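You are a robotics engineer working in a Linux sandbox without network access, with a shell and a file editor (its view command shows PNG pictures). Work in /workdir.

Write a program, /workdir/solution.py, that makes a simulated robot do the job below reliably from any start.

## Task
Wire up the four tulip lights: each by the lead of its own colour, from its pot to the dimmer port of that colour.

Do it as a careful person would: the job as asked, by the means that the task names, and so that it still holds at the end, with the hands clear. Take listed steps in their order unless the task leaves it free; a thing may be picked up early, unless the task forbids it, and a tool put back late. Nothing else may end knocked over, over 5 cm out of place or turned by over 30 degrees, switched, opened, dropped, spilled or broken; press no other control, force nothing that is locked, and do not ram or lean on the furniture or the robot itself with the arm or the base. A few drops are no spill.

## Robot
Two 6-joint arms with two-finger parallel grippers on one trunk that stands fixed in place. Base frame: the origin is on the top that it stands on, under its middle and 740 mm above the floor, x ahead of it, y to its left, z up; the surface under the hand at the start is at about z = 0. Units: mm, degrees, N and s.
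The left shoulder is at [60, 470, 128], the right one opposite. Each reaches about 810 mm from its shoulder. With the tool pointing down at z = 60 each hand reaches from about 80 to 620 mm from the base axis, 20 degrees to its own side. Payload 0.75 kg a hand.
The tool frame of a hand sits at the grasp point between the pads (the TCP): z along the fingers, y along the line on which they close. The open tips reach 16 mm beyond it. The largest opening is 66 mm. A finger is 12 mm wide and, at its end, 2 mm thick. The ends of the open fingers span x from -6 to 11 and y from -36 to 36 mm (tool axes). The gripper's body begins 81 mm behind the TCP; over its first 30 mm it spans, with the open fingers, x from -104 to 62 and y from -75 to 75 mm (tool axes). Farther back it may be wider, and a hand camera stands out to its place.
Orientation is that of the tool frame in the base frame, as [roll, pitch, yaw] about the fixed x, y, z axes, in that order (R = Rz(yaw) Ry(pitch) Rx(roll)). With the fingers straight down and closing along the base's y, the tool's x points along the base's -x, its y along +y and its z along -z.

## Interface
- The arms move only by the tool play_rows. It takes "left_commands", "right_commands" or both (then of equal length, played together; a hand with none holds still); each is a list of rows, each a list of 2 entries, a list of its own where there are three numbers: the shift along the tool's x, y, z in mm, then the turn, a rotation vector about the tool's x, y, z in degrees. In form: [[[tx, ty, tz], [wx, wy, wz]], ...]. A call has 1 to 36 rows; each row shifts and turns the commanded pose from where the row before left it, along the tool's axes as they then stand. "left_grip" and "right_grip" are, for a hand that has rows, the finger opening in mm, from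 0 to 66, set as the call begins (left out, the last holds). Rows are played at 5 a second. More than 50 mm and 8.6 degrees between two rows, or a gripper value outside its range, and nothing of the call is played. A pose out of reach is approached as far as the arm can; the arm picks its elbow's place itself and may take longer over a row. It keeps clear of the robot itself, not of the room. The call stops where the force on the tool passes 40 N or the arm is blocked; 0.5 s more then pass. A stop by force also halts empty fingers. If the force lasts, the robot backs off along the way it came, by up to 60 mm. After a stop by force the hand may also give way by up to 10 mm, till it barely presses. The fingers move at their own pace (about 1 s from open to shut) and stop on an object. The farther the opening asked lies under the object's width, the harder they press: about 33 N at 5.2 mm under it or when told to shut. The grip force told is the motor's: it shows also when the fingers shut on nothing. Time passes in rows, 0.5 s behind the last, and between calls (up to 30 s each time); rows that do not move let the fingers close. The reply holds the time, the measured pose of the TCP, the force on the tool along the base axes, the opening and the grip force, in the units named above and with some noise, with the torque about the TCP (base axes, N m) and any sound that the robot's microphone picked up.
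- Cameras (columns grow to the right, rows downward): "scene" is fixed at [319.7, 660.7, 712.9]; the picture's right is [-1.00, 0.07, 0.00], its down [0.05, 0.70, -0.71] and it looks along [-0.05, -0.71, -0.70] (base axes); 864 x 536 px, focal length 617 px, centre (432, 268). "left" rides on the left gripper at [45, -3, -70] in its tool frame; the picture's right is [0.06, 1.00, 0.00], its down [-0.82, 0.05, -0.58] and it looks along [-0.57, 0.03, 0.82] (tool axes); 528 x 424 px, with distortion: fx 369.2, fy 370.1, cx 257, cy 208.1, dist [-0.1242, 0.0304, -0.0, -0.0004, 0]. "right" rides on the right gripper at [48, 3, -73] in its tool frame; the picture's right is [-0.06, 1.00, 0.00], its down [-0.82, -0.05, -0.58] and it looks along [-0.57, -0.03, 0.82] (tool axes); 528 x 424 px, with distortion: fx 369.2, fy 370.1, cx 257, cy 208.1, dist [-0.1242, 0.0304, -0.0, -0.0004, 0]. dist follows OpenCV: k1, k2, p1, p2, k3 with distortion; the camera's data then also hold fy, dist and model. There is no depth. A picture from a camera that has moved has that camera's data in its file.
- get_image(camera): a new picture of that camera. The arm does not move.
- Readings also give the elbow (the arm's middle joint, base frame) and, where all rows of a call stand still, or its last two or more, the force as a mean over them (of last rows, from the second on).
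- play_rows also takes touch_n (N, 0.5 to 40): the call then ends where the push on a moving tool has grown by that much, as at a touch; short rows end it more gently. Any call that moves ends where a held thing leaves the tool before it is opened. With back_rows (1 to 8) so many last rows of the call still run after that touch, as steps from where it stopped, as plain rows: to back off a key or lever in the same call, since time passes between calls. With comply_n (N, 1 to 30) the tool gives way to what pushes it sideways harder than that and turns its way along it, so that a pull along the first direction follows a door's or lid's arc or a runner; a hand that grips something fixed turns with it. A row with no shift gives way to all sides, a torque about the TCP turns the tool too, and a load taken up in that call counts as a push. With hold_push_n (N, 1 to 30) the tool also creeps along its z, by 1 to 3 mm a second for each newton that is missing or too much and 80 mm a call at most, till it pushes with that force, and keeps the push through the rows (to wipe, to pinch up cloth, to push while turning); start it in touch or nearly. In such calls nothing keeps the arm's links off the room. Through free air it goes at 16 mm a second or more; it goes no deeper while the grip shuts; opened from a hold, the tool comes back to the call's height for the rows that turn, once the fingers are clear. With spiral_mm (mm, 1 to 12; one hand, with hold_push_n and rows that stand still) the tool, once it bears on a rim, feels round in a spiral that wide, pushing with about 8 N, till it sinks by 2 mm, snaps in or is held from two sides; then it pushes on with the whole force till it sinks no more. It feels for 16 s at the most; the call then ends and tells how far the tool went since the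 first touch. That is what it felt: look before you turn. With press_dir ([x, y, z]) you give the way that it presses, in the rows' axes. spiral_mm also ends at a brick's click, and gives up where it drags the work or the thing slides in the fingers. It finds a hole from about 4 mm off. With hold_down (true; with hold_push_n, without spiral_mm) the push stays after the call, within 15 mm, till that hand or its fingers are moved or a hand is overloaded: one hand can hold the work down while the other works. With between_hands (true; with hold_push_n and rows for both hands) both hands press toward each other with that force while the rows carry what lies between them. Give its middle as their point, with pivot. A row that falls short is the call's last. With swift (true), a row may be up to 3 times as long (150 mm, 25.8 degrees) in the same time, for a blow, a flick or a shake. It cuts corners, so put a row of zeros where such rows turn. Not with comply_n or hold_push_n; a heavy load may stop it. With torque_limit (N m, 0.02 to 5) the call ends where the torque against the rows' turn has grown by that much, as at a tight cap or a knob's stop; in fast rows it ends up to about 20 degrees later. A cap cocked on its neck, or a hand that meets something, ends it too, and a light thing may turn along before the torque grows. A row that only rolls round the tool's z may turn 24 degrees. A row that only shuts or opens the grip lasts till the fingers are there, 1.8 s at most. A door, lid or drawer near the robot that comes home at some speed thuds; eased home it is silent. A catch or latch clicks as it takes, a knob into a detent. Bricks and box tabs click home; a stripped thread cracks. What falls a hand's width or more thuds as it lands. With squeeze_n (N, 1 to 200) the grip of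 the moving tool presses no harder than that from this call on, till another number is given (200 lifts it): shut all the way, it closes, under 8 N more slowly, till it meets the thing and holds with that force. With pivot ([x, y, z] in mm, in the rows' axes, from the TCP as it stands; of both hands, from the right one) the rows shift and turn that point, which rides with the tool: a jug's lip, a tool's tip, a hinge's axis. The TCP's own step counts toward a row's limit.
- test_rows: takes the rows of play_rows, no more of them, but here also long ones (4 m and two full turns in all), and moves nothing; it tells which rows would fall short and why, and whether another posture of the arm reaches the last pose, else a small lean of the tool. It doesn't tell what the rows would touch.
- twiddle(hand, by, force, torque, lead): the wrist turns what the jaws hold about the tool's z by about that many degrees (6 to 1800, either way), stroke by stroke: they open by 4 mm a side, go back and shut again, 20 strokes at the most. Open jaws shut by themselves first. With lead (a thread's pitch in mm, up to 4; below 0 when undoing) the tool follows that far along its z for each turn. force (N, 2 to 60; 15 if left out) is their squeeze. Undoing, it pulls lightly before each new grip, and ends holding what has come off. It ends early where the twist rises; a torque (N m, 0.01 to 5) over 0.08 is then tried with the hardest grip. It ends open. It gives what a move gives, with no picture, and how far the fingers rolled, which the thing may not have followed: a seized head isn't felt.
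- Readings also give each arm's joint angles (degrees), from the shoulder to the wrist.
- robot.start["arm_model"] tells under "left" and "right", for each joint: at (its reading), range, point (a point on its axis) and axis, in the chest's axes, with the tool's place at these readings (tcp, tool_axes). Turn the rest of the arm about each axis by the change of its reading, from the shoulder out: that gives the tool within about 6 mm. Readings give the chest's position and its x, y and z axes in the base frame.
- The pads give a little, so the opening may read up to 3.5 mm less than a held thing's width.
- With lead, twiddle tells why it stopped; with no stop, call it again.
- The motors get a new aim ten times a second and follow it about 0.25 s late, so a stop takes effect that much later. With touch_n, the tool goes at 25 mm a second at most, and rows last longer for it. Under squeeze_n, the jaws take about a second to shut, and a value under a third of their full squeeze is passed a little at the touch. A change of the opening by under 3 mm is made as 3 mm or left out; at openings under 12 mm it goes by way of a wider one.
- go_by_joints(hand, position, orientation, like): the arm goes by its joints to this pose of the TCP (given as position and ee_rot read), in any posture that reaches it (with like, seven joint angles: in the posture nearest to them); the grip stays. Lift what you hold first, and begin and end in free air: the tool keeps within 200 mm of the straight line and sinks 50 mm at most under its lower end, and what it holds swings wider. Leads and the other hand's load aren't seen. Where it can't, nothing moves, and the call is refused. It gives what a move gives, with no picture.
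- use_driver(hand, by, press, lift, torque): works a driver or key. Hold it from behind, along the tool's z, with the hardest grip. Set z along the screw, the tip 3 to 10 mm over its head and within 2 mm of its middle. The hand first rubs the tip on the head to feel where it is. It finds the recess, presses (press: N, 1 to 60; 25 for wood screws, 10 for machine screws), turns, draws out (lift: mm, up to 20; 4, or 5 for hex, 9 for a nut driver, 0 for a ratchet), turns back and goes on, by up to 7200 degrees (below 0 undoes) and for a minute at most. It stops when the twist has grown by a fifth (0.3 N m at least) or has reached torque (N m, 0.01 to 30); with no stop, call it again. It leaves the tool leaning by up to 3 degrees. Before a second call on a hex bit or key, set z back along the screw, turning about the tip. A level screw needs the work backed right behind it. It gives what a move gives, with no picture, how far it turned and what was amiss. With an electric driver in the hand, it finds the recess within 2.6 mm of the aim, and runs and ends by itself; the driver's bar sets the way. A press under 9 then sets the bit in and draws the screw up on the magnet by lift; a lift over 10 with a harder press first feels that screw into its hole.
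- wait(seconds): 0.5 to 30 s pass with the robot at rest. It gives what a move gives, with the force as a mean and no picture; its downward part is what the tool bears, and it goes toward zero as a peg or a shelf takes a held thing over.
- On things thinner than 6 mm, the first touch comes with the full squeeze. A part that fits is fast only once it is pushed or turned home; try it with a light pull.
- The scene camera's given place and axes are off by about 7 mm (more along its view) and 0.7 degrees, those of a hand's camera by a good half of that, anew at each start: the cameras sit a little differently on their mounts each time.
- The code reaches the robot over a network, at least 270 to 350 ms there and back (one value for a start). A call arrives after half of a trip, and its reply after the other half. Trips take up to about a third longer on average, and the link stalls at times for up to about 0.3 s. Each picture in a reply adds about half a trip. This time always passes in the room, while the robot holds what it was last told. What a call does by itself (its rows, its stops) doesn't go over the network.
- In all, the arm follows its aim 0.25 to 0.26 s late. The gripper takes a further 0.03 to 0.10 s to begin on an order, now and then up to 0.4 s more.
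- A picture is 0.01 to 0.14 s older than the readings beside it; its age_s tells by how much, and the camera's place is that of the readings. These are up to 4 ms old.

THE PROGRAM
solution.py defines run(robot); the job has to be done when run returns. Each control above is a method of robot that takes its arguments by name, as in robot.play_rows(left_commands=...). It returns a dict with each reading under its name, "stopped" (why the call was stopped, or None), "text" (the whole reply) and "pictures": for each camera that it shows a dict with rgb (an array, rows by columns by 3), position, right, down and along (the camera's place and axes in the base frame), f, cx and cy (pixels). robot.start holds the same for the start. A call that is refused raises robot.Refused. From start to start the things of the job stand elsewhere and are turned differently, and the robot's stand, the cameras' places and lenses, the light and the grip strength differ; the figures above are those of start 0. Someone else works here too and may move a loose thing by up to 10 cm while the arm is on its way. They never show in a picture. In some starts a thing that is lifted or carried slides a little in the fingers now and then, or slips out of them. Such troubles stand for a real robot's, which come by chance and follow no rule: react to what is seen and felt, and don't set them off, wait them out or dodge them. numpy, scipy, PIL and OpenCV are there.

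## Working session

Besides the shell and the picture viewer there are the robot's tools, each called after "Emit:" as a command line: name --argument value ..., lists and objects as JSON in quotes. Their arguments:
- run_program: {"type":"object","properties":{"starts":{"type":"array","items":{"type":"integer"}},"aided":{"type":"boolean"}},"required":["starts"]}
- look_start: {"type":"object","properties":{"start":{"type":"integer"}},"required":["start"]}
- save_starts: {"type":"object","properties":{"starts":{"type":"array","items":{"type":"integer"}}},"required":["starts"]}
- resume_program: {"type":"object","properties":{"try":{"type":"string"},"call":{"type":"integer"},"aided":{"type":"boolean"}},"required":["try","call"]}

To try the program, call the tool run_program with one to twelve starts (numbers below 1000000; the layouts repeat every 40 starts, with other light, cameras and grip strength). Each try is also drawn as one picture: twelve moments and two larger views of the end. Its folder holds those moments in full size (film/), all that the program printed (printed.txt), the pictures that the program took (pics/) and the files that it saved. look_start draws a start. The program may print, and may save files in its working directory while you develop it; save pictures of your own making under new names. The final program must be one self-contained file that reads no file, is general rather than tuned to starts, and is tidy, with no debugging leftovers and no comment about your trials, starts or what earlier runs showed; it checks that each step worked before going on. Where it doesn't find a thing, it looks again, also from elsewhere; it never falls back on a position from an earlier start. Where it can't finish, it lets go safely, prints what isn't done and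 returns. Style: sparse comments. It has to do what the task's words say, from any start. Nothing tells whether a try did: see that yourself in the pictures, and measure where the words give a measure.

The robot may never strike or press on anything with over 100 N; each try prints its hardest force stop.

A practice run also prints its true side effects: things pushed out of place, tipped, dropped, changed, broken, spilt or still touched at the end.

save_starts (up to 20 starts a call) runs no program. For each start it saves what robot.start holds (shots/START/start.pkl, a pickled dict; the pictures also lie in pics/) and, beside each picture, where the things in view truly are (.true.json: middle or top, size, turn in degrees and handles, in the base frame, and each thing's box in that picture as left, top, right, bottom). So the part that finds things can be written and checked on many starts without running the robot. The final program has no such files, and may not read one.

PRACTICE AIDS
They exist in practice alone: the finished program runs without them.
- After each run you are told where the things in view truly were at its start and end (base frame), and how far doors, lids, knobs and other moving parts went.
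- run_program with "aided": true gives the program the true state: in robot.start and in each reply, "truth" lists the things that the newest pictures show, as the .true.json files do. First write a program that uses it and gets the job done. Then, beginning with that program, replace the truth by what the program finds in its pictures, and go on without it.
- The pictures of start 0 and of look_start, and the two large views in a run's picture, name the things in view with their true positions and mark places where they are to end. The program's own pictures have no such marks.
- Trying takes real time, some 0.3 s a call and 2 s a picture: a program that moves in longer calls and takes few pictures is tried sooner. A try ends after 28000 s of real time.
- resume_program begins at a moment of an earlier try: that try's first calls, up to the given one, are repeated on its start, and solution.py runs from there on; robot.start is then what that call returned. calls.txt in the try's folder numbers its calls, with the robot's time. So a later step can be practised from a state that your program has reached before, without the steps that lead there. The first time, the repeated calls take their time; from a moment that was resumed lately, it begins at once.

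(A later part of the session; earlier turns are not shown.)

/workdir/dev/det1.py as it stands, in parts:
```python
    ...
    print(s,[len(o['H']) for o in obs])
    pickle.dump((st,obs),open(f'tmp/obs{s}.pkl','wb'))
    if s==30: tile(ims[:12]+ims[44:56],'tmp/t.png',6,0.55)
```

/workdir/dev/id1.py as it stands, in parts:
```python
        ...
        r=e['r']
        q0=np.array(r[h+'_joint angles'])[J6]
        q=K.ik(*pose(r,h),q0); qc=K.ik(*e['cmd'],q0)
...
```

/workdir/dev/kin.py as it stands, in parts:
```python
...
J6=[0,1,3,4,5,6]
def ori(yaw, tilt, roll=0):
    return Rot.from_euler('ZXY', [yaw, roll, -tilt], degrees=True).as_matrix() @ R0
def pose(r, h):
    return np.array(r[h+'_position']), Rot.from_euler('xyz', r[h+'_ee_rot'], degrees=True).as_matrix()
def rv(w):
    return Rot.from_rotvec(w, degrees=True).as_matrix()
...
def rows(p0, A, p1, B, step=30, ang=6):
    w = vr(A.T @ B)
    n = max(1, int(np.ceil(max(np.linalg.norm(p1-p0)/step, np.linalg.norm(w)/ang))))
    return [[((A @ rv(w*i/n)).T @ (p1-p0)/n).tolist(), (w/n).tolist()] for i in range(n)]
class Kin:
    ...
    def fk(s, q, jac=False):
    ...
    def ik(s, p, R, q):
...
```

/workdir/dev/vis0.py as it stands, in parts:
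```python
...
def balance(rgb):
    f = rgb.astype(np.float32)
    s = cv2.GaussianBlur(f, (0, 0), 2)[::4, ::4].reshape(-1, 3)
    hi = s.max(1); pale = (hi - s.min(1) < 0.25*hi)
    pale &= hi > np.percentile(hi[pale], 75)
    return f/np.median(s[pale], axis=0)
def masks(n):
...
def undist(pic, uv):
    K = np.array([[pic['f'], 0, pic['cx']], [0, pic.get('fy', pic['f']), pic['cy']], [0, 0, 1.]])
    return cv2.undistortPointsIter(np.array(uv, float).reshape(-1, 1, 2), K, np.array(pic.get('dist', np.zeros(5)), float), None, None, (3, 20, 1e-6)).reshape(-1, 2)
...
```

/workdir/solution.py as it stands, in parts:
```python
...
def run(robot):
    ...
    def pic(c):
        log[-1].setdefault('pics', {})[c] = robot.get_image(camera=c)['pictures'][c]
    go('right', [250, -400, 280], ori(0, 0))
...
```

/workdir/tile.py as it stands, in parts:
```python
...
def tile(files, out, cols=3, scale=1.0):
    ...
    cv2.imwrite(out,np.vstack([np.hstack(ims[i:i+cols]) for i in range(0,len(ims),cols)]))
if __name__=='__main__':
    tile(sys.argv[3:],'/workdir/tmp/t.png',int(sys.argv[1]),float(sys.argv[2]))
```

View /workdir/tmp/t.png

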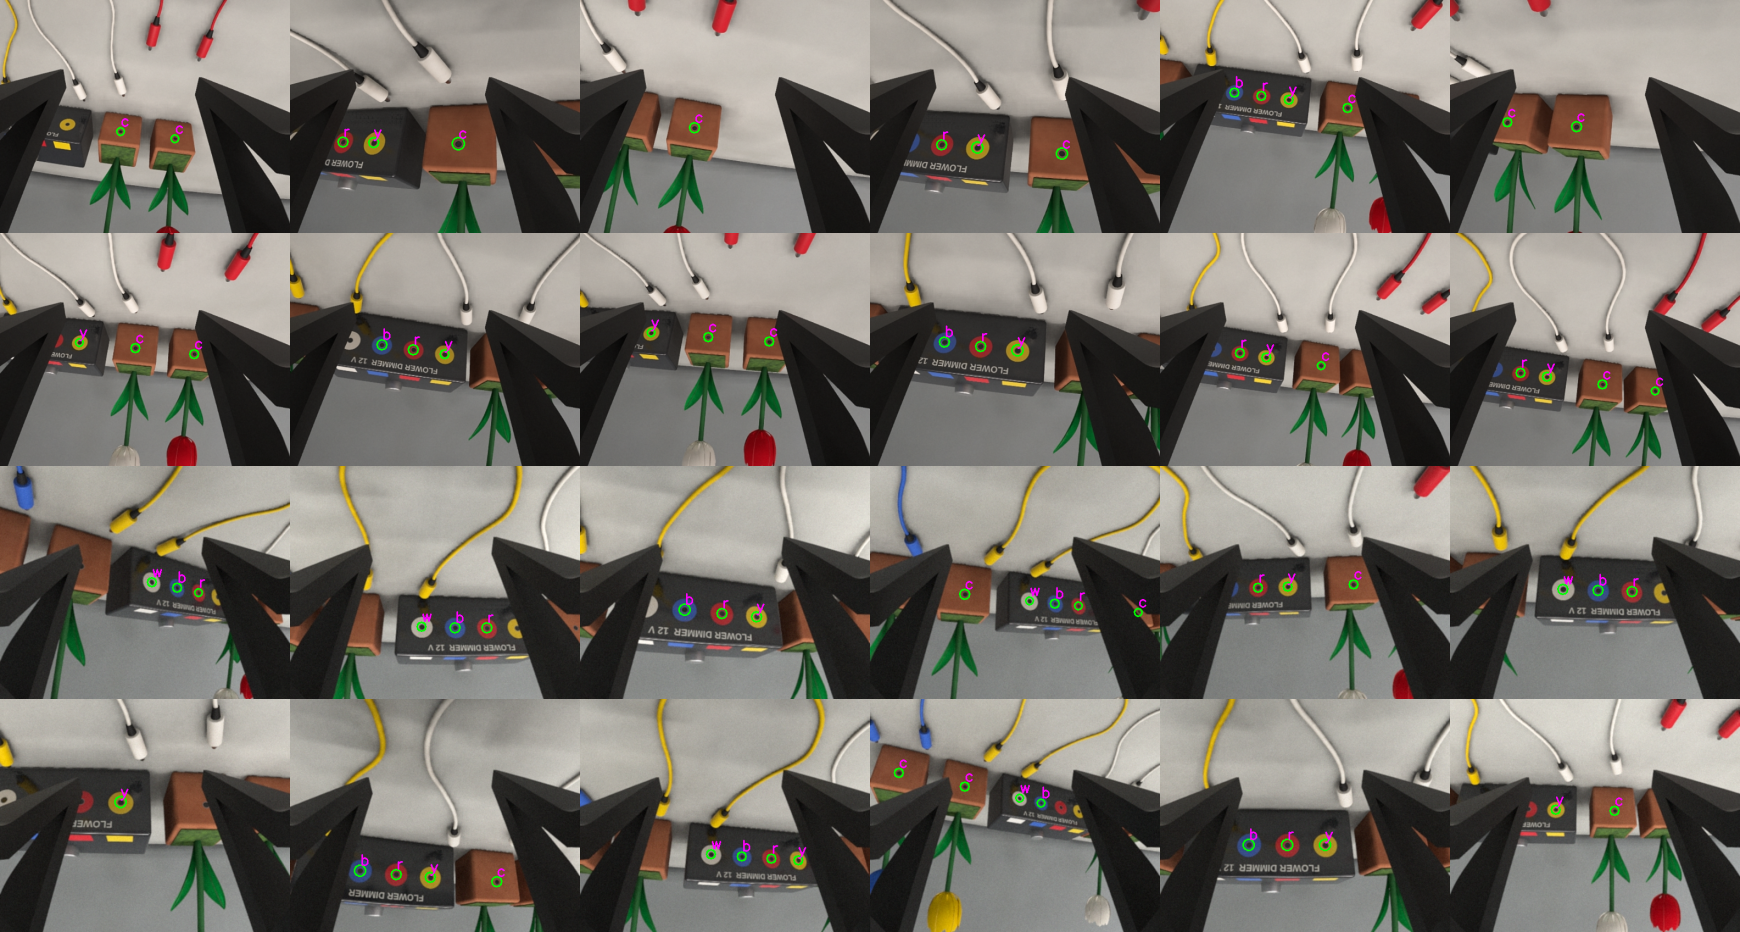

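```bash
cd /workdir; cat > dev/ba1.py <<'E'
import sys,pickle
sys.path.insert(0,'dev')
from kin import *; from vis0 import undist
from scipy.optimize import least_squares
def rodr(w):
    t=np.linalg.norm(w,axis=-1)[...,None,None]+1e-12
    K=np.zeros(w.shape[:-1]+(3,3)); K[...,0,1]=-w[...,2];K[...,0,2]=w[...,1];K[...,1,2]=-w[...,0];K=K-np.swapaxes(K,-1,-2)
    return np.eye(3)+np.sin(t)/t*K+(1-np.cos(t))/t**2*K@K
def fkv(K,Q):
    R=np.tile(np.eye(3),(len(Q),1,1));t=np.zeros((len(Q),3))
    for i in range(6):
        Ri=rodr(K.ax[i]*np.radians(Q[:,i:i+1]-K.at[i]))
        t=t+np.einsum('nij,nj->ni',R,K.pt[i]-Ri@K.pt[i]);R=R@Ri
    return R@K.tcp+t,R@K.R
def load(s,hands):
    st,obs=pickle.load(open(f'tmp/obs{s}.pkl','rb'))
    D={}
    for h in hands:
        K=Kin(st,h);O=[o for o in obs if o['h']==h]
        Q=[];G=[];C=[];RC=[];E=[]
        for o in O:
            p,R=pose(o['r'],h);c=o['cam'];Rc=np.array([c['right'],c['down'],c['along']]).T
            C.append(R.T@(c['position']-p));RC.append(R.T@Rc)
        C=np.mean(C,0);RC=Rot.from_matrix(RC).mean().as_matrix()
        for o in O:
            c=o['cam'];Rc=Rot.from_matrix(np.array([c['right'],c['down'],c['along']]).T).as_matrix()
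            R=Rc@RC.T;p=(pose(o['r'],h)[0]+c['position']-R@C)/2
            q=K.ik(p,R,np.array(o['r'][h+'_joint angles'])[J6]);Q.append(q)
            E.append(K.ik(*o['cmd'],q)-q)
            p,R,J,P=K.fk(q,True);A=J[3:].T
            com=p-R[:,2]*110-R[:,0]*10
            lumps=[(2,(P[1]+P[2])/2,.8),(3,(P[2]+P[3])/2,.5),(4,P[4],.4),(6,com,.9)]
            G.append([sum(m*np.cross(c_-P[j],[0,0,-9.81e-3])@A[j] for k,c_,m in lumps if j<k) for j in range(6)])
        Q=np.array(Q);S=np.zeros_like(Q);last=Q[0];
        D[h]=dict(K=K,O=O,Q=Q,G=np.array(G),C=C,RC=RC,E=np.array(E),dQ=np.vstack([np.zeros(6),np.diff(Q,axis=0)]))
    return st,D
names=['cred','cwhite','yellow','red','blue','white','cyellow','cblue']
def assoc(D):
    est={}
    for h,d in D.items():
        L=[]
        for n,o in enumerate(d['O']):
            c=o['cam'];Rc=np.array([c['right'],c['down'],c['along']]).T
            for nm,u,v,r,R in o['H']:
                xy=undist(c,[u,v])[0];L.append((n,nm,xy,c['position'],Rc@np.r_[xy,1],r,R))
        def tri(L):
            A=sum(np.eye(3)-np.outer(l[4],l[4])/(l[4]@l[4]) for l in L);b=sum((np.eye(3)-np.outer(l[4],l[4])/(l[4]@l[4]))@l[3] for l in L)
            return np.linalg.solve(A,b)
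        y=tri([l for l in L if l[1]=='yellow']);b=tri([l for l in L if l[1]=='blue'])
        u=(y-b)/np.linalg.norm(y-b);mid=b+u*18
        X=mid+np.outer([232,140,54,18,-18,-54,-140,-232],u)
        M=[]
        for l in L:
            if l[1]=='clay':
                ds=[np.linalg.norm(np.cross(X[k]-l[3],l[4]))/np.linalg.norm(l[4]) for k in (0,1,6,7)]
                if min(ds)>30: continue
                k=(0,1,6,7)[np.argmin(ds)]
            else: k=names.index(l[1])
            M.append((l[0],k,*l[2],l[5],l[6]))
        d['M']=np.array(M);est[h]=X
    return est
def play(Q,b):
    s=np.zeros(6);out=[];last=Q[0]
    for q in Q:
        s=np.clip(s-(q-last),-b,b);last=q;out.append(s)
    return np.array(out)
def cams(d,x,opt):
    Q=d['Q']+x[:6]+d['G']*x[12:18]+play(d['Q'],np.abs(x[18:24]))*np.sign(x[18:24])+d['E']*x[24:30]
    p,R=fkv(d['K'],Q)
    return p+R@(d['C']+x[6:9]),R@rv(x[9:12])@d['RC']
def fit(D,X0,opt):
    hs=list(D)
    sig=np.r_[[2]*6,[3]*3,[.4]*3,[.5 if 'g' in opt else 1e-4]*6,[.5 if 'b' in opt else 1e-4]*6,[.5 if 'e' in opt else 1e-4]*6]
    def res(v,full=False):
        X=v[:24].reshape(8,3);out=[];pr=[(v[:24]-X0.ravel())/100]
        for k,h in enumerate(hs):
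            d=D[h];x=v[24+30*k:54+30*k];c,Rc=cams(d,x*sig,opt);M=d['M'];n=M[:,0].astype(int)
            P=np.einsum('nji,nj->ni',Rc[n],X[M[:,1].astype(int)]-c[n])
            out.append((P[:,:2]/P[:,2:]-M[:,2:4])*369);pr.append(x*.3)
            if full: d['depth']=P[:,2]
        if full: return out
        return np.r_[np.concatenate(out).ravel(),np.concatenate(pr)]
    v0=np.r_[X0.ravel(),np.tile(np.r_[np.zeros(18),np.full(6,.2),np.zeros(6)],len(hs))]
    r=least_squares(res,v0,loss='soft_l1',max_nfev=60)
    return r.x[:24].reshape(8,3),r.x[24:].reshape(-1,30)*sig,res(r.x,True)
if __name__=='__main__':
  for s,hands in ((0,['left']),(3,['left']),(30,['left','right'])):
    st,D=load(s,hands);X0=assoc(D)['left']
    for opt in ('','g','gb','ge','gbe'):
        X,x,e=fit(D,X0,opt)
        print(s,opt,'rms',[np.sqrt(np.mean(a**2,0)) for a in e],'med',[np.median(np.abs(a),0) for a in e])
        if opt in('gbe',):
            print(X.T)
            for a in x: print(a.reshape(5,6))
E
python3 dev/ba1.py
```

```text
0  rms [array([0.36, 0.26])] med [array([0.17, 0.18])]
0 g rms [array([0.36, 0.25])] med [array([0.18, 0.18])]
0 gb rms [array([0.34, 0.21])] med [array([0.16, 0.15])]
0 ge rms [array([0.26, 0.2 ])] med [array([0.1 , 0.15])]
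0 gbe rms [array([0.26, 0.17])] med [array([0.1 , 0.12])]
[[ 459.5   457.77  458.5   458.64  458.84  459.08  457.59  452.46]
 [ 283.89  188.47   96.55   54.61   12.63  -29.3  -120.56 -195.9 ]
 [  41.82   43.16   43.54   43.84   44.12   44.31   45.61   41.25]]
[[  0.06   0.15   0.26  -1.53  -2.05   1.99]
 [  6.15   0.65 -11.02  -0.09  -0.41  -0.09]
 [ -0.    -0.01  -0.01   0.21   0.15  -0.  ]
 [  0.     0.    -0.    -0.01   0.     0.  ]
 [  0.07   0.02   0.05   0.06   0.     0.08]]
3  rms [array([0.46, 0.33])] med [array([0.25, 0.19])]
3 g rms [array([0.43, 0.32])] med [array([0.24, 0.19])]
3 gb rms [array([1.82, 0.53])] med [array([0.35, 0.3 ])]
3 ge rms [array([0.37, 0.25])] med [array([0.17, 0.17])]
3 gbe rms [array([0.34, 0.24])] med [array([0.17, 0.16])]
[[ 447.07  447.2   445.95  445.39  444.52  444.27  451.26  458.84]
 [ 271.16  176.67   84.75   42.82    0.94  -41.04 -136.36 -214.56]
 [  49.14   48.21   47.95   47.84   47.94   47.72   44.87   43.99]]
[[-0.53 -0.33 -0.32  4.09  0.52 -1.31]
 [-2.02  0.42 -2.2  -0.25  0.23  0.05]
 [ 0.   -0.02 -0.06 -0.11 -0.39 -0.07]
 [ 0.02 -0.   -0.    0.    0.01  0.01]
 [ 0.1   0.02  0.05  0.09 -0.03  0.11]]
30  rms [array([0.34, 0.27]), array([0.43, 0.26])] med [array([0.21, 0.16]), array([0.27, 0.17])]
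30 g rms [array([0.33, 0.27]), array([0.42, 0.24])] med [array([0.22, 0.17]), array([0.25, 0.16])]
30 gb rms [array([0.28, 0.25]), array([0.41, 0.22])] med [array([0.17, 0.17]), array([0.23, 0.16])]
30 ge rms [array([0.26, 0.23]), array([0.35, 0.22])] med [array([0.19, 0.16]), array([0.19, 0.14])]
30 gbe rms [array([0.22, 0.22]), array([0.35, 0.22])] med [array([0.14, 0.16]), array([0.2 , 0.15])]
[[ 454.2   454.57  454.55  454.55  454.42  454.2   454.23  456.29]
 [ 176.73   81.96   -9.92  -51.86  -93.85 -135.81 -227.58 -323.38]
 [  43.81   43.64   43.7    43.74   43.75   43.82   43.83   42.93]]
[[-0.23  0.35 -0.39  1.1  -1.61  3.77]
 [ 1.66  4.69 -0.14  0.1  -0.26 -0.2 ]
 [ 0.   -0.02  0.02 -0.11 -0.68 -0.06]
 [-0.    0.   -0.   -0.01  0.02  0.02]
 [-0.01  0.03  0.03  0.04 -0.02  0.07]]
[[  1.01   0.33  -0.13  -3.87  -0.86  -1.08]
 [  5.67   1.22 -10.58  -0.15   0.3   -0.06]
 [ -0.    -0.01  -0.05  -0.06  -0.25  -0.12]
 [ -0.    -0.    -0.    -0.    -0.01  -0.01]
 [ -0.04   0.01   0.05   0.04   0.    -0.17]]
```

```bash
cd /workdir; cat > dev/rows.py <<'E'
import sys,pickle
sys.path.insert(0,'dev');sys.path.insert(0,'.')
from kin import *; from vis0 import *
def proj(p,X):
    c=(X-p['position'])@np.array([p['right'],p['down'],p['along']]).T
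    return c[...,:2]/c[...,2:]*p['f']+[p['cx'],p['cy']]
ims=[];out={}
for s in range(40):
    d=pickle.load(open(f'shots/{s}/start.pkl','rb'));p=d['pictures']['scene']
    m=masks(balance(p['rgb']))
    g=np.stack(np.meshgrid(np.arange(250,600,2.),np.arange(-300,250,2.),indexing='ij'),-1)
    uv=proj(p,np.dstack([g,np.full(g.shape[:2],70.)])).astype(np.float32)
    M={k:cv2.blur(cv2.remap(v.astype(np.float32),uv[...,0],uv[...,1],1),(7,10)) for k,v in m.items()}
    best=(0,)
    for yaw in range(-12,13,1):
        sc=0
        for k,y in (('yellow',63),('red',21),('blue',-21),('white',-63)):
            sc=sc+np.sqrt(np.clip(ndi.shift(M[k],(y*np.sin(np.radians(yaw))/2,-y*np.cos(np.radians(yaw))/2),order=1),0,1))
        i=np.unravel_index(sc.argmax(),sc.shape)
        if sc[i]>best[0]: best=(sc[i],g[i],yaw)
    print(s,best,d['right_elbow']); out[s]=(best[1][0]-14,best[1][1],best[2])
    g=np.stack(np.meshgrid(np.arange(760,-160,-3.),np.arange(-380,-880,-3.),indexing='ij'),-1)
    uv=proj(p,np.dstack([g,np.zeros(g.shape[:2])])).astype(np.float32)
    im=cv2.remap(p['rgb'][:,:,::-1].copy(),uv[...,0],uv[...,1],1)
    for y in (-575,-675): im[::4,int((-380-y)/3)]=(0,0,255)
    cv2.putText(im,f'{s}:{best[1][1]:.0f}',(3,20),0,.6,(0,255,255),2);ims.append(im)
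cv2.imwrite('tmp/t.png',np.vstack([np.hstack(ims[i:i+10]) for i in range(0,40,10)]))
pickle.dump(out,open('tmp/rows.pkl','wb'))
E
python3 dev/rows.py
```

```text
0 (np.float32(3.9958797), array([472.,   4.]), 0) [180.0, -305.3, 356.1]
1 (np.float32(3.9977427), array([430., -32.]), 0) [164.0, -334.1, 381.0]
2 (np.float32(3.9771116), array([424., -62.]), 0) [140.9, -369.9, 406.1]
3 (np.float32(2.7404683), array([ 520., -148.]), 12) [169.0, -324.0, 374.1]
4 (np.float32(3.9718165), array([420.,  38.]), 0) [177.9, -309.0, 360.0]
5 (np.float32(3.9833705), array([434., -74.]), 2) [117.0, -402.0, 420.9]
6 (np.float32(3.9996932), array([474., -50.]), 0) [133.0, -382.9, 411.9]
7 (np.float32(3.99582), array([432.,  -6.]), 0) [182.0, -301.9, 353.1]
8 (np.float32(3.9340448), array([410., -40.]), 0) [107.0, -413.9, 425.2]
9 (np.float32(3.9816072), array([432.,  -8.]), -1) [122.9, -417.2, 423.0]
10 (np.float32(3.9949865), array([472., -28.]), 0) [121.1, -397.2, 418.9]
11 (np.float32(3.953844), array([468., -30.]), 0) [146.1, -362.1, 400.9]
12 (np.float32(3.9957674), array([376.,  28.]), 0) [185.0, -295.0, 345.9]
13 (np.float32(3.9988484), array([410., -48.]), 0) [127.9, -388.1, 415.0]
14 (np.float32(3.9996023), array([384., -60.]), 0) [82.9, -443.0, 432.0]
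15 (np.float32(4.0), array([488.,  12.]), 0) [166.2, -330.1, 377.8]
16 (np.float32(3.9995918), array([432., -68.]), 0) [124.0, -417.0, 422.0]
17 (np.float32(3.9618669), array([458., -82.]), 0) [93.9, -431.0, 429.0]
18 (np.float32(3.996789), array([ 368., -110.]), 0) [62.0, -469.1, 434.2]
19 (np.float32(3.9721198), array([476.,   2.]), 0) [152.9, -351.1, 394.0]
20 (np.float32(3.9986389), array([422.,  20.]), 0) [174.0, -314.9, 366.2]
21 (np.float32(3.9922686), array([390., -10.]), 0) [172.8, -317.9, 369.0]
22 (np.float32(3.920447), array([466., -68.]), 0) [113.9, -407.0, 421.9]
23 (np.float32(3.942891), array([400.,  22.]), 0) [183.1, -299.9, 349.9]
24 (np.float32(3.970483), array([474., -52.]), 0) [142.1, -368.2, 404.9]
25 (np.float32(3.9693327), array([404., -32.]), 0) [125.1, -415.9, 421.9]
26 (np.float32(3.9921415), array([406.,  -2.]), 0) [147.1, -360.9, 399.9]
27 (np.float32(3.9903865), array([ 344., -134.]), 0) [81.1, -466.9, 432.9]
28 (np.float32(3.9989953), array([432., -86.]), 0) [120.1, -434.1, 426.0]
29 (np.float32(3.9876518), array([388., -10.]), -2) [111.0, -409.8, 423.9]
30 (np.float32(3.9904153), array([458., -94.]), 0) [98.0, -448.1, 431.0]
31 (np.float32(3.9937758), array([454.,  18.]), 0) [162.0, -337.0, 384.0]
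32 (np.float32(3.974965), array([412., -22.]), 0) [111.0, -410.1, 424.0]
33 (np.float32(3.9972095), array([468., -34.]), 0) [137.0, -375.0, 408.9]
34 (np.float32(3.9455738), array([394., -52.]), -2) [109.0, -429.8, 427.0]
35 (np.float32(2.6754537), array([ 526., -150.]), 12) [132.0, -344.0, 397.1]
36 (np.float32(3.9944577), array([434., -10.]), 0) [110.1, -410.9, 424.1]
37 (np.float32(3.9670978), array([408., -38.]), 0) [114.0, -406.1, 421.9]
38 (np.float32(3.985232), array([416.,  44.]), 0) [148.9, -357.0, 397.9]
39 (np.float32(3.9826994), array([416., -80.]), 0) [93.0, -444.9, 430.8]
```

View /workdir/tmp/t.png

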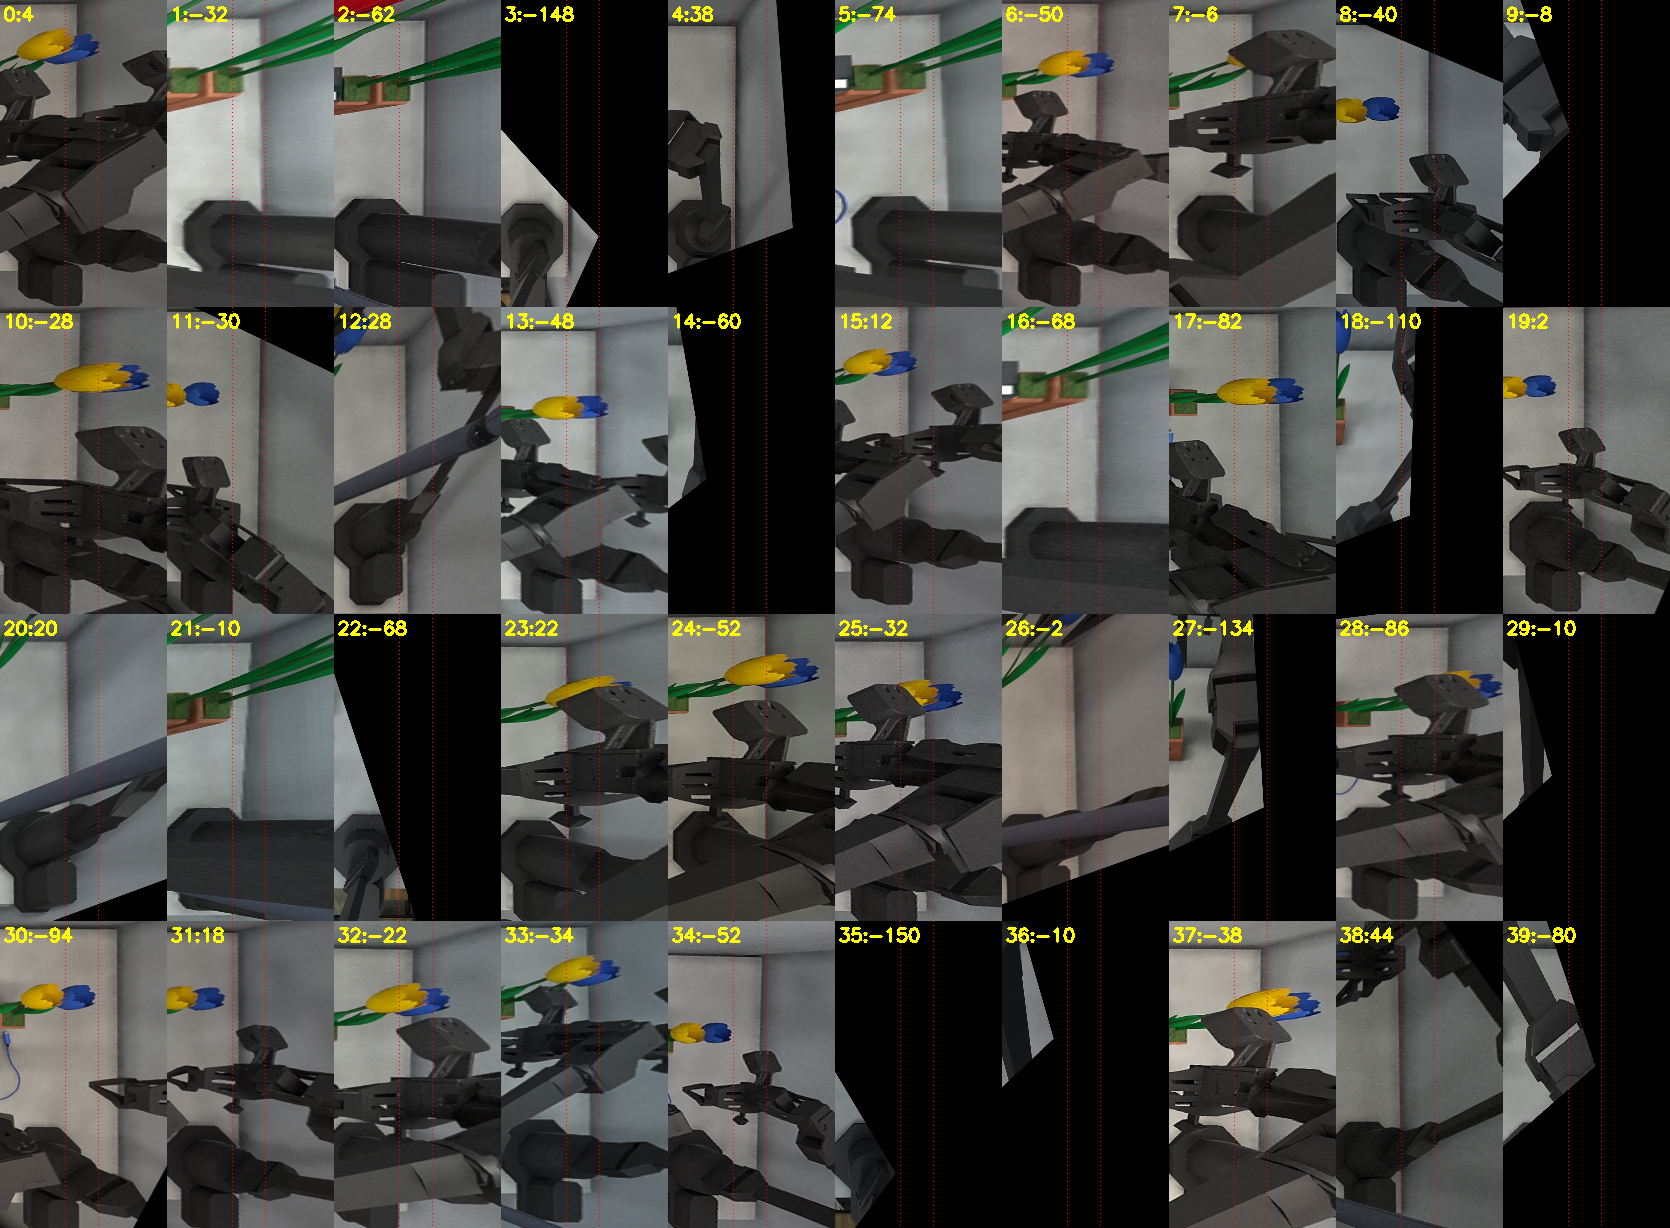

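```bash
cd /workdir; cat > dev/geo.py <<'E'
import sys,pickle,cv2
sys.path.insert(0,'dev')
from ba1 import *
s=30
st,D=load(s,['left','right']);X0=assoc(D)['left']
X,x,e=fit(D,X0,'ge')
_,log=pickle.load(open(f'runs/005_start{s}/log.pkl','rb'))
V=[]
for k,h in enumerate(D):
    c,Rc=cams(D[h],x[k],'')
    for n,o in enumerate(D[h]['O']): V.append((h,c[n],Rc[n],log[o['i']]['pics'][h]))
pickle.dump((X,x,V),open('tmp/V30.pkl','wb'))
print(X.T,x)
E
python3 dev/geo.py; cat > dev/geo2.py <<'E'
import pickle,cv2,numpy as np
X,x,V=pickle.load(open('tmp/V30.pkl','rb'))
def proj(v,P):
    h,c,R,p=v
    q=(P-c)@R;a=q[...,:2]/q[...,2:];r2=(a**2).sum(-1,keepdims=True)
    return (a*(1+p['dist'][0]*r2+p['dist'][1]*r2**2)*[p['f'],p['fy']]+[p['cx'],p['cy']]).astype(np.float32)
mid=X[2:6].mean(0);print(mid)
out=[]
for i in (1,4,6):
    Y,Z=np.meshgrid(np.arange(300,-110,-.25),np.arange(100,-10,-.25))
    uv=proj(V[i],np.dstack([np.full(Y.shape,mid[0]),Y+mid[1],Z]))
    im=cv2.remap(V[i][3]['rgb'][:,:,::-1].copy(),uv[...,0],uv[...,1],2)
    for z in range(0,100,10): im[int((100-z)*4),::6]=(0,255,255); cv2.putText(im,str(z),(0,int((100-z)*4)),0,.4,(0,255,255))
    for y in range(-100,300,10):
        im[::6,int((300-y)*4)]=(0,255,255)
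        if y%20==0: cv2.putText(im,str(y),(int((300-y)*4),12),0,.4,(0,255,255))
    out.append(im)
cv2.imwrite('tmp/t.png',np.vstack(out))
E
python3 dev/geo2.py
```

```text
[[ 454.12  454.47  454.47  454.48  454.36  454.19  454.28  456.36]
 [ 177.19   82.45   -9.43  -51.37  -93.37 -135.32 -227.12 -322.96]
 [  43.96   43.83   43.87   43.89   43.89   43.92   43.89   42.91]] [[ -0.23   0.21  -0.3    1.12  -1.65   3.74   1.81   5.05   0.07   0.06  -0.26  -0.2    0.    -0.01   0.01  -0.17  -0.49  -0.08  -0.     0.    -0.    -0.     0.     0.     0.     0.02   0.03   0.06  -0.03   0.07]
 [  1.02   0.32  -0.15  -3.85  -0.88  -1.08   5.69   1.57 -10.49  -0.11   0.28  -0.06  -0.    -0.01  -0.05  -0.1   -0.22  -0.13  -0.    -0.    -0.    -0.    -0.     0.    -0.02   0.01   0.05   0.05   0.01  -0.15]]
[454.37562433 -72.37478196  43.89094602]
```

View /workdir/tmp/t.png

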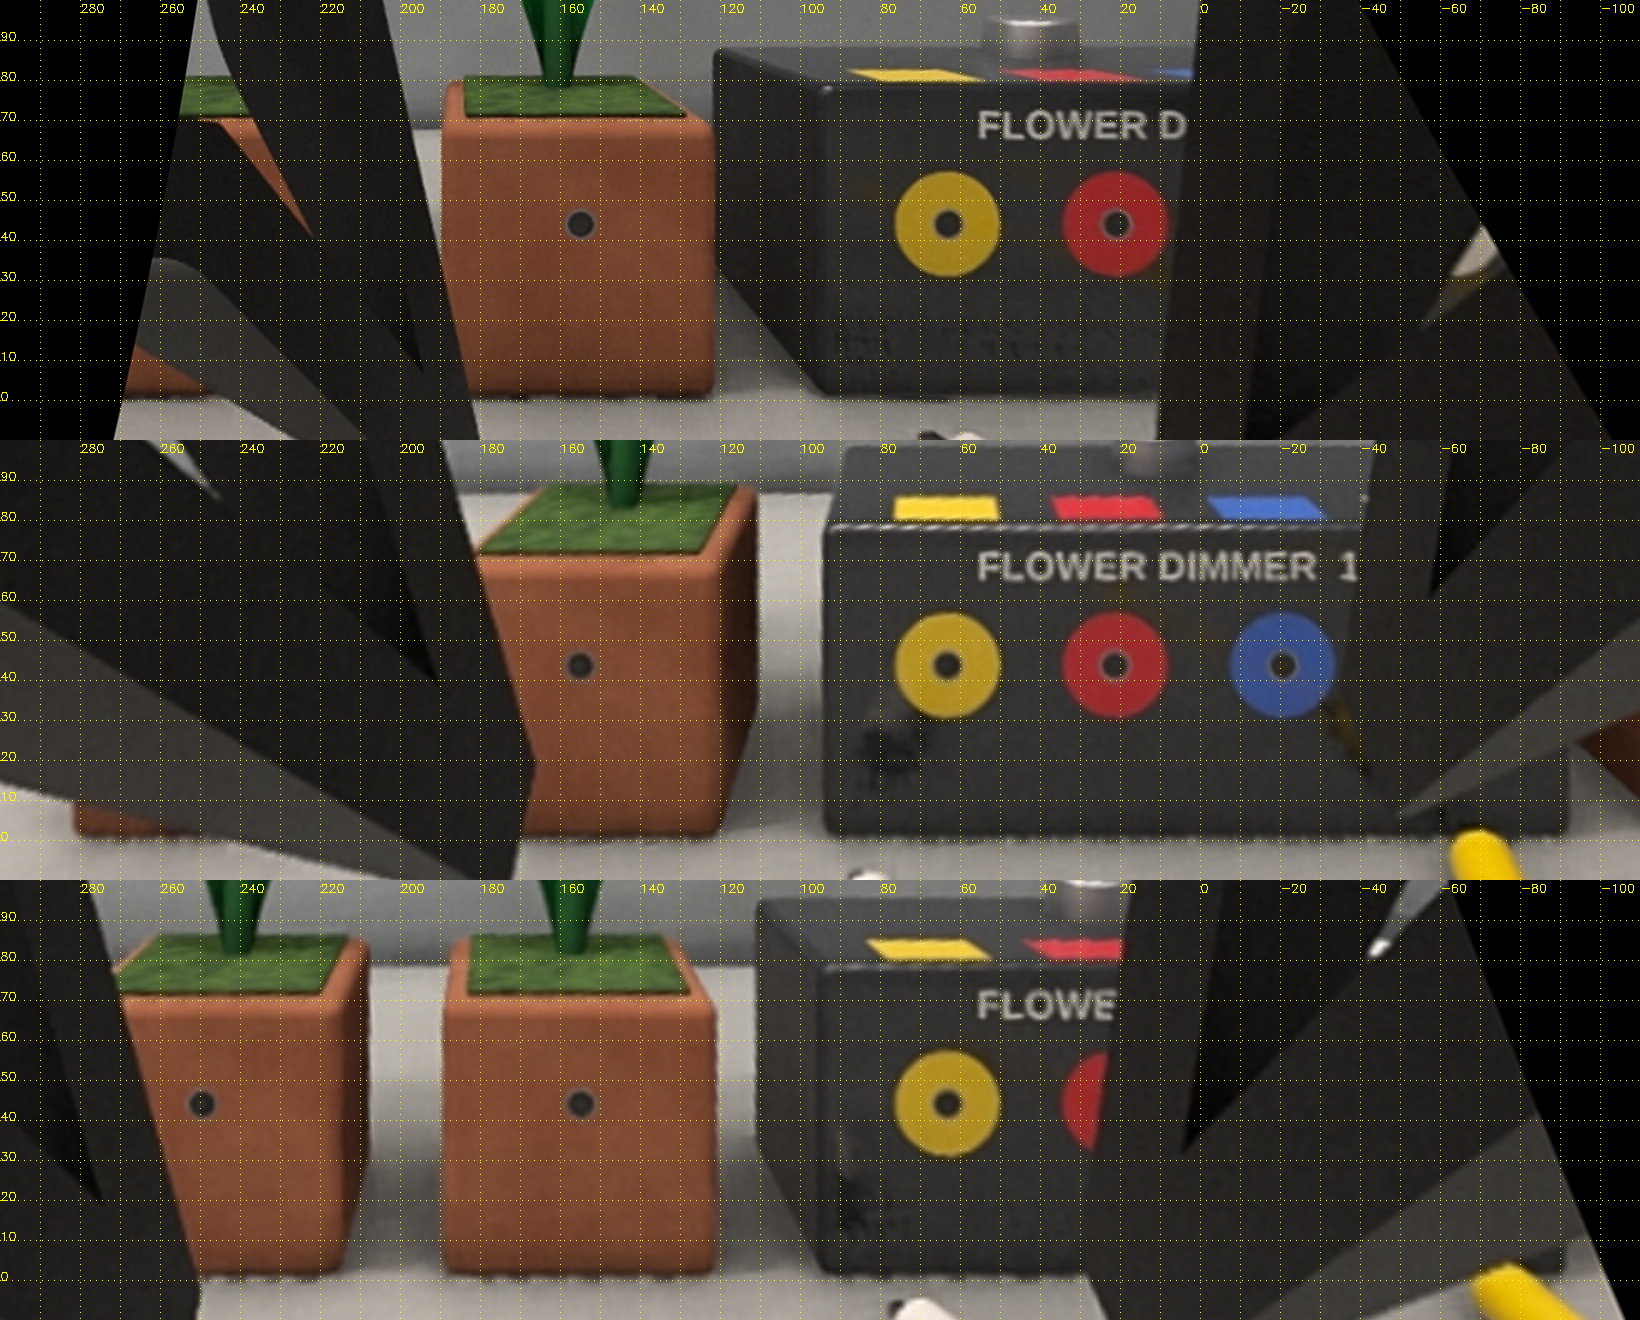

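```bash
cd /workdir; cat > dev/geo3.py <<'E'
import pickle,cv2,numpy as np,sys
sys.path.insert(0,'dev')
from ba1 import *
X,x,V=pickle.load(open('tmp/V30.pkl','rb'))
st,D=load(30,['left','right'])
def proj(c,R,p,P):
    q=(P-c)@R;a=q[...,:2]/q[...,2:];r2=(a**2).sum(-1,keepdims=True)
    return (a*(1+p['dist'][0]*r2+p['dist'][1]*r2**2)*[p['f'],p['fy']]+[p['cx'],p['cy']]).astype(np.float32)
out=[]
for k,h in enumerate(D):
    im=np.median([v[3]['rgb'] for v in V if v[0]==h][:23],0).astype(np.uint8)[:,:,::-1].copy()
    im=(np.clip(im/255*1.2,0,1)**.55*255).astype(np.uint8)
    c=D[h]['C']+x[k][6:9];R=rv(x[k][9:12])@D[h]['RC'];print(c)
    for y in (-33,33):
        A,B=np.meshgrid(np.arange(30,-40,-1/6),np.arange(-50,30,1/6))
        uv=proj(c,R,V[0][3],np.dstack([A,np.full(A.shape,y),B]))
        o=cv2.remap(im,uv[...,0],uv[...,1],2)
        for z in range(-50,30,10): o[int((z+50)*6),::6]=(0,255,255); cv2.putText(o,str(z),(0,int((z+50)*6)),0,.4,(0,255,255))
        for a in range(-30,31,10): o[::6,int((30-a)*6)]=(0,255,255); cv2.putText(o,str(a),(int((30-a)*6),12),0,.4,(0,255,255))
        out.append(o)
top=np.hstack(out)
# plugs from above
out=[]
for i,cen,yaw in ((1,(381,75),19),(3,(381,75),19),(44,(418,-129),-13),(0,(295,186),-4)):
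    A,B=np.meshgrid(np.arange(35,-35,-1/6),np.arange(40,-40,-1/6))
    t=np.radians(yaw)
    P=np.dstack([cen[0]+B*np.cos(t)-A*np.sin(t),cen[1]+B*np.sin(t)+A*np.cos(t),np.full(A.shape,7.)])
    uv=proj(V[i][1],V[i][2],V[0][3],P)
    o=cv2.remap(V[i][3]['rgb'][:,:,::-1].copy(),uv[...,0],uv[...,1],2)
    for z in range(-30,41,10): o[int((40-z)*6),::6]=(0,255,255); cv2.putText(o,str(z),(0,int((40-z)*6)),0,.4,(0,255,255))
    for a in (-7,0,7): o[::6,int((35-a)*6)]=(0,255,255)
    out.append(o)
cv2.imwrite('tmp/t.png',np.vstack([top,np.hstack(out)]))
E
python3 dev/geo3.py
```

```text
[ 49.83   2.29 -72.61]
[ 52.19   3.91 -81.46]
```

View /workdir/tmp/t.png

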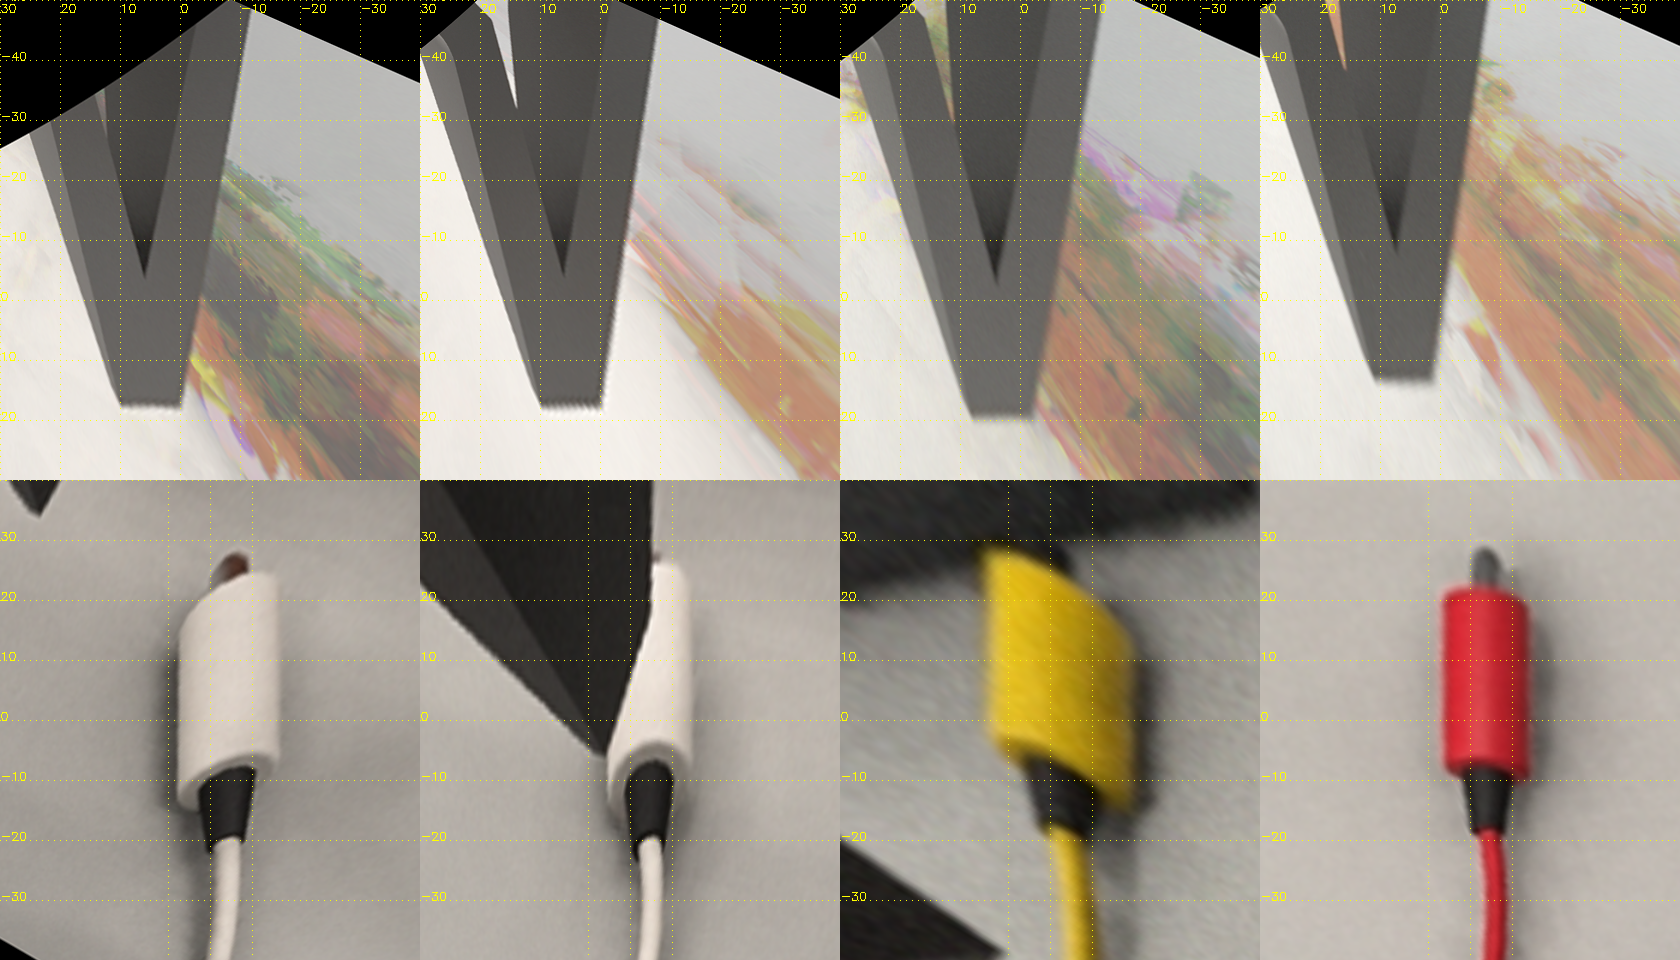

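```bash
cd /workdir; sed -i 's/np.full(g.shape\[:2\],70.)/np.full(g.shape[:2],78.)/; s/range(-12,13,1)/(0,)/' dev/rows.py; python3 dev/rows.py >/dev/null; cat > dev/reach.py <<'E'
import sys,pickle,json
sys.path.insert(0,'dev')
from kin import *
rows_=pickle.load(open('tmp/rows.pkl','rb')); rows_[3]=(450,22,0); rows_[35]=(470,25,0)
G=np.array([4,0,12.5])
for s in range(40):
    st=pickle.load(open(f'shots/{s}/start.pkl','rb'));rx,ry,_=rows_[s]
    K={h:Kin(st,h) for h in('left','right')}
    def test(h,p,yaw,tilt=30):
        R=ori(yaw,tilt);t=np.array(p)-R@G;w=t-R[:,2]*200-K[h].pt[1]
        if np.linalg.norm(w)>590: return 'far%d'%np.linalg.norm(w)
        q=K[h].ik(t,R,[60,10,100,-30,50,70]);P=K[h].fk(q,True)[3]
        if h=='right' and P[2][1]<min(-490,ry-515): return 'WALL%d'%(P[2][1]-ry)
        if abs(q[4])<15: return 'sing'
        return 'ok'
    o=[test('left',(rx-14,ry+y,44),0) for y in(250,155,63,21,-21,-63)]+['|']+[test('right',(rx-x,ry+y,44),0) for x,y in((14,63),(14,21),(45,-155),(45,-250))]
    T={}
    for c in ['scene','left','right']:
        for t in json.load(open(f'shots/{s}/pics/000_{c}.true.json'))['things']:
            if 'plug' in t['name']: T[(t['name'],tuple(t['centre']))]=t
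    print(s,int(rx),int(ry),*o,'||',*[t['name'][0]+':'+test('left' if t['name'][0] in 'rw' else 'right',t['centre'],t['yaw']+90) for t in T.values()],'min gap',int(min(rx-t['centre'][0] for t in T.values())),int(max(rx-t['centre'][0] for t in T.values())))
E
python3 dev/reach.py
```

```text
0 456 14 ok ok ok ok ok far598 | far622 ok ok ok || r:ok r:ok w:ok w:ok y:ok y:ok b:ok b:ok min gap 30 177
1 408 -8 ok ok ok ok ok far597 | ok ok ok ok || r:ok r:ok w:ok w:ok y:ok y:ok b:ok b:ok min gap 46 107
2 404 -36 ok ok ok ok ok far621 | ok ok ok ok || r:ok r:ok w:ok w:ok y:ok y:ok b:ok b:sing min gap 47 147
3 450 22 ok ok ok ok ok ok | far626 far590 ok ok || r:ok r:ok w:ok w:ok y:ok y:ok b:ok b:ok min gap 44 133
4 400 30 ok ok ok ok ok ok | far614 ok ok ok || r:sing r:sing w:ok w:ok y:far649 y:ok b:ok b:ok min gap 20 107
5 410 -46 ok ok ok ok far594 far632 | ok ok ok ok || r:ok r:ok w:ok w:ok y:ok y:ok b:ok b:ok min gap 57 191
6 460 -38 ok ok ok ok far608 far645 | ok ok ok ok || r:ok r:ok w:ok w:ok y:ok y:ok b:ok b:ok min gap 32 135
7 416 2 ok ok ok ok ok far591 | far594 ok ok ok || r:ok r:ok w:ok w:ok y:ok y:ok b:ok b:ok min gap 43 123
8 396 -36 ok ok ok ok ok far618 | ok ok ok ok || r:ok r:ok w:ok w:ok y:ok y:ok b:ok b:ok min gap 28 129
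9 410 -12 ok ok ok ok ok far601 | ok ok ok ok || r:ok r:ok w:ok w:ok y:ok y:ok b:ok b:ok min gap 70 158
10 458 -16 ok ok ok ok ok far625 | far597 ok ok ok || r:ok r:ok w:ok w:ok y:ok y:ok b:ok b:ok min gap 38 142
11 456 -26 ok ok ok ok far596 far633 | ok ok ok ok || r:ok r:ok w:ok w:ok y:ok y:ok b:ok b:ok min gap 7 121
12 354 34 ok ok ok ok ok ok | far602 ok ok ok || r:ok r:ok w:ok w:ok y:far616 y:ok b:ok b:ok min gap 33 152
13 398 -34 ok ok ok ok ok far617 | ok ok ok ok || r:ok r:ok w:ok w:ok y:ok y:ok b:ok b:ok min gap 51 109
14 358 -72 ok ok ok ok far600 far639 | ok ok ok ok || r:ok r:ok w:ok w:ok y:ok y:ok b:ok b:ok min gap 39 171
15 472 16 ok ok ok ok ok far604 | far631 far595 ok ok || r:ok r:ok w:ok w:ok y:ok y:ok b:ok b:ok min gap 68 145
16 408 -40 ok ok ok ok ok far626 | ok ok ok ok || r:ok r:ok w:ok w:ok y:ok y:ok b:ok b:sing min gap 32 138
17 446 -72 ok ok ok far595 far632 far670 | ok ok ok ok || r:ok r:ok w:ok w:ok y:ok y:ok b:ok b:ok min gap 60 145
18 346 -116 ok ok ok far598 far638 far678 | ok ok ok ok || r:ok r:ok w:ok w:far598 y:ok y:ok b:ok b:ok min gap 8 136
19 464 8 ok ok ok ok ok far607 | far620 ok ok ok || r:sing r:sing w:ok w:ok y:ok y:ok b:ok b:ok min gap 43 120
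20 396 32 ok ok ok ok ok ok | far614 ok ok ok || r:ok r:ok w:ok w:ok y:ok y:ok b:ok b:ok min gap 31 190
21 368 12 ok ok ok ok ok ok | ok ok ok ok || r:ok r:ok w:ok w:ok y:ok y:ok b:ok b:ok min gap 52 166
22 450 -70 ok ok ok far595 far632 far669 | ok ok ok ok || r:ok r:ok w:ok w:ok y:ok y:ok b:ok b:ok min gap 29 77
23 384 34 ok ok ok ok ok ok | far612 ok ok ok || r:ok r:ok w:ok w:ok y:ok y:ok b:ok b:ok min gap 67 136
24 458 -34 ok ok ok ok far604 far641 | ok ok ok ok || r:ok r:ok w:ok w:ok y:ok y:ok b:ok b:sing min gap 32 181
25 390 -20 ok ok ok ok ok far601 | ok ok ok ok || r:ok r:ok w:ok w:ok y:ok y:ok b:ok b:ok min gap 26 184
26 382 6 ok ok ok ok ok ok | ok ok ok ok || r:ok r:ok w:ok w:ok y:ok y:ok b:ok b:ok min gap 4 156
27 324 -130 ok ok ok far606 far646 far686 | ok ok ok ok || r:ok r:ok w:ok w:far606 y:ok y:ok b:ok b:ok min gap -1 138
28 418 -78 ok ok ok ok far626 far664 | ok ok ok ok || r:ok r:ok w:ok w:ok y:ok y:ok b:sing b:sing min gap 39 154
29 364 -16 ok ok ok ok ok ok | ok ok ok ok || r:ok r:ok w:ok w:ok y:ok y:ok b:ok b:ok min gap 42 131
30 444 -94 ok ok ok far613 far651 far689 | ok ok ok ok || r:ok r:ok w:ok w:ok y:ok y:ok b:ok b:sing min gap 25 154
31 440 26 ok ok ok ok ok ok | far626 ok ok ok || r:ok r:ok w:ok w:ok y:far618 y:ok b:ok b:ok min gap 16 162
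32 398 -8 ok ok ok ok ok far593 | ok ok ok ok || r:ok r:ok w:ok w:ok y:ok y:ok b:ok b:ok min gap 34 112
33 452 -22 ok ok ok ok far591 far627 | ok ok ok ok || r:sing r:ok w:ok w:ok y:ok y:ok b:ok b:sing min gap 26 158
34 380 -52 ok ok ok ok ok far627 | ok ok ok ok || r:ok r:ok w:ok w:ok y:ok y:ok b:ok b:sing min gap 19 96
35 470 25 ok ok ok ok ok far595 | far638 far602 ok ok || r:ok r:ok w:ok w:ok y:ok y:ok b:ok b:ok min gap 25 158
36 412 -16 ok ok ok ok ok far605 | ok ok ok ok || r:ok r:ok w:ok w:ok y:ok y:ok b:ok b:ok min gap 110 165
37 394 -28 ok ok ok ok ok far610 | ok ok ok ok || r:ok r:ok w:ok w:ok y:ok y:ok b:ok b:ok min gap 21 150
38 396 48 ok ok ok ok ok ok | far629 far590 ok ok || r:ok r:ok w:ok w:ok y:ok y:ok b:ok b:ok min gap 37 192
39 396 -82 ok ok ok ok far621 far660 | ok ok ok ok || r:ok r:ok w:ok w:ok y:ok y:ok b:ok b:ok min gap 36 179
```

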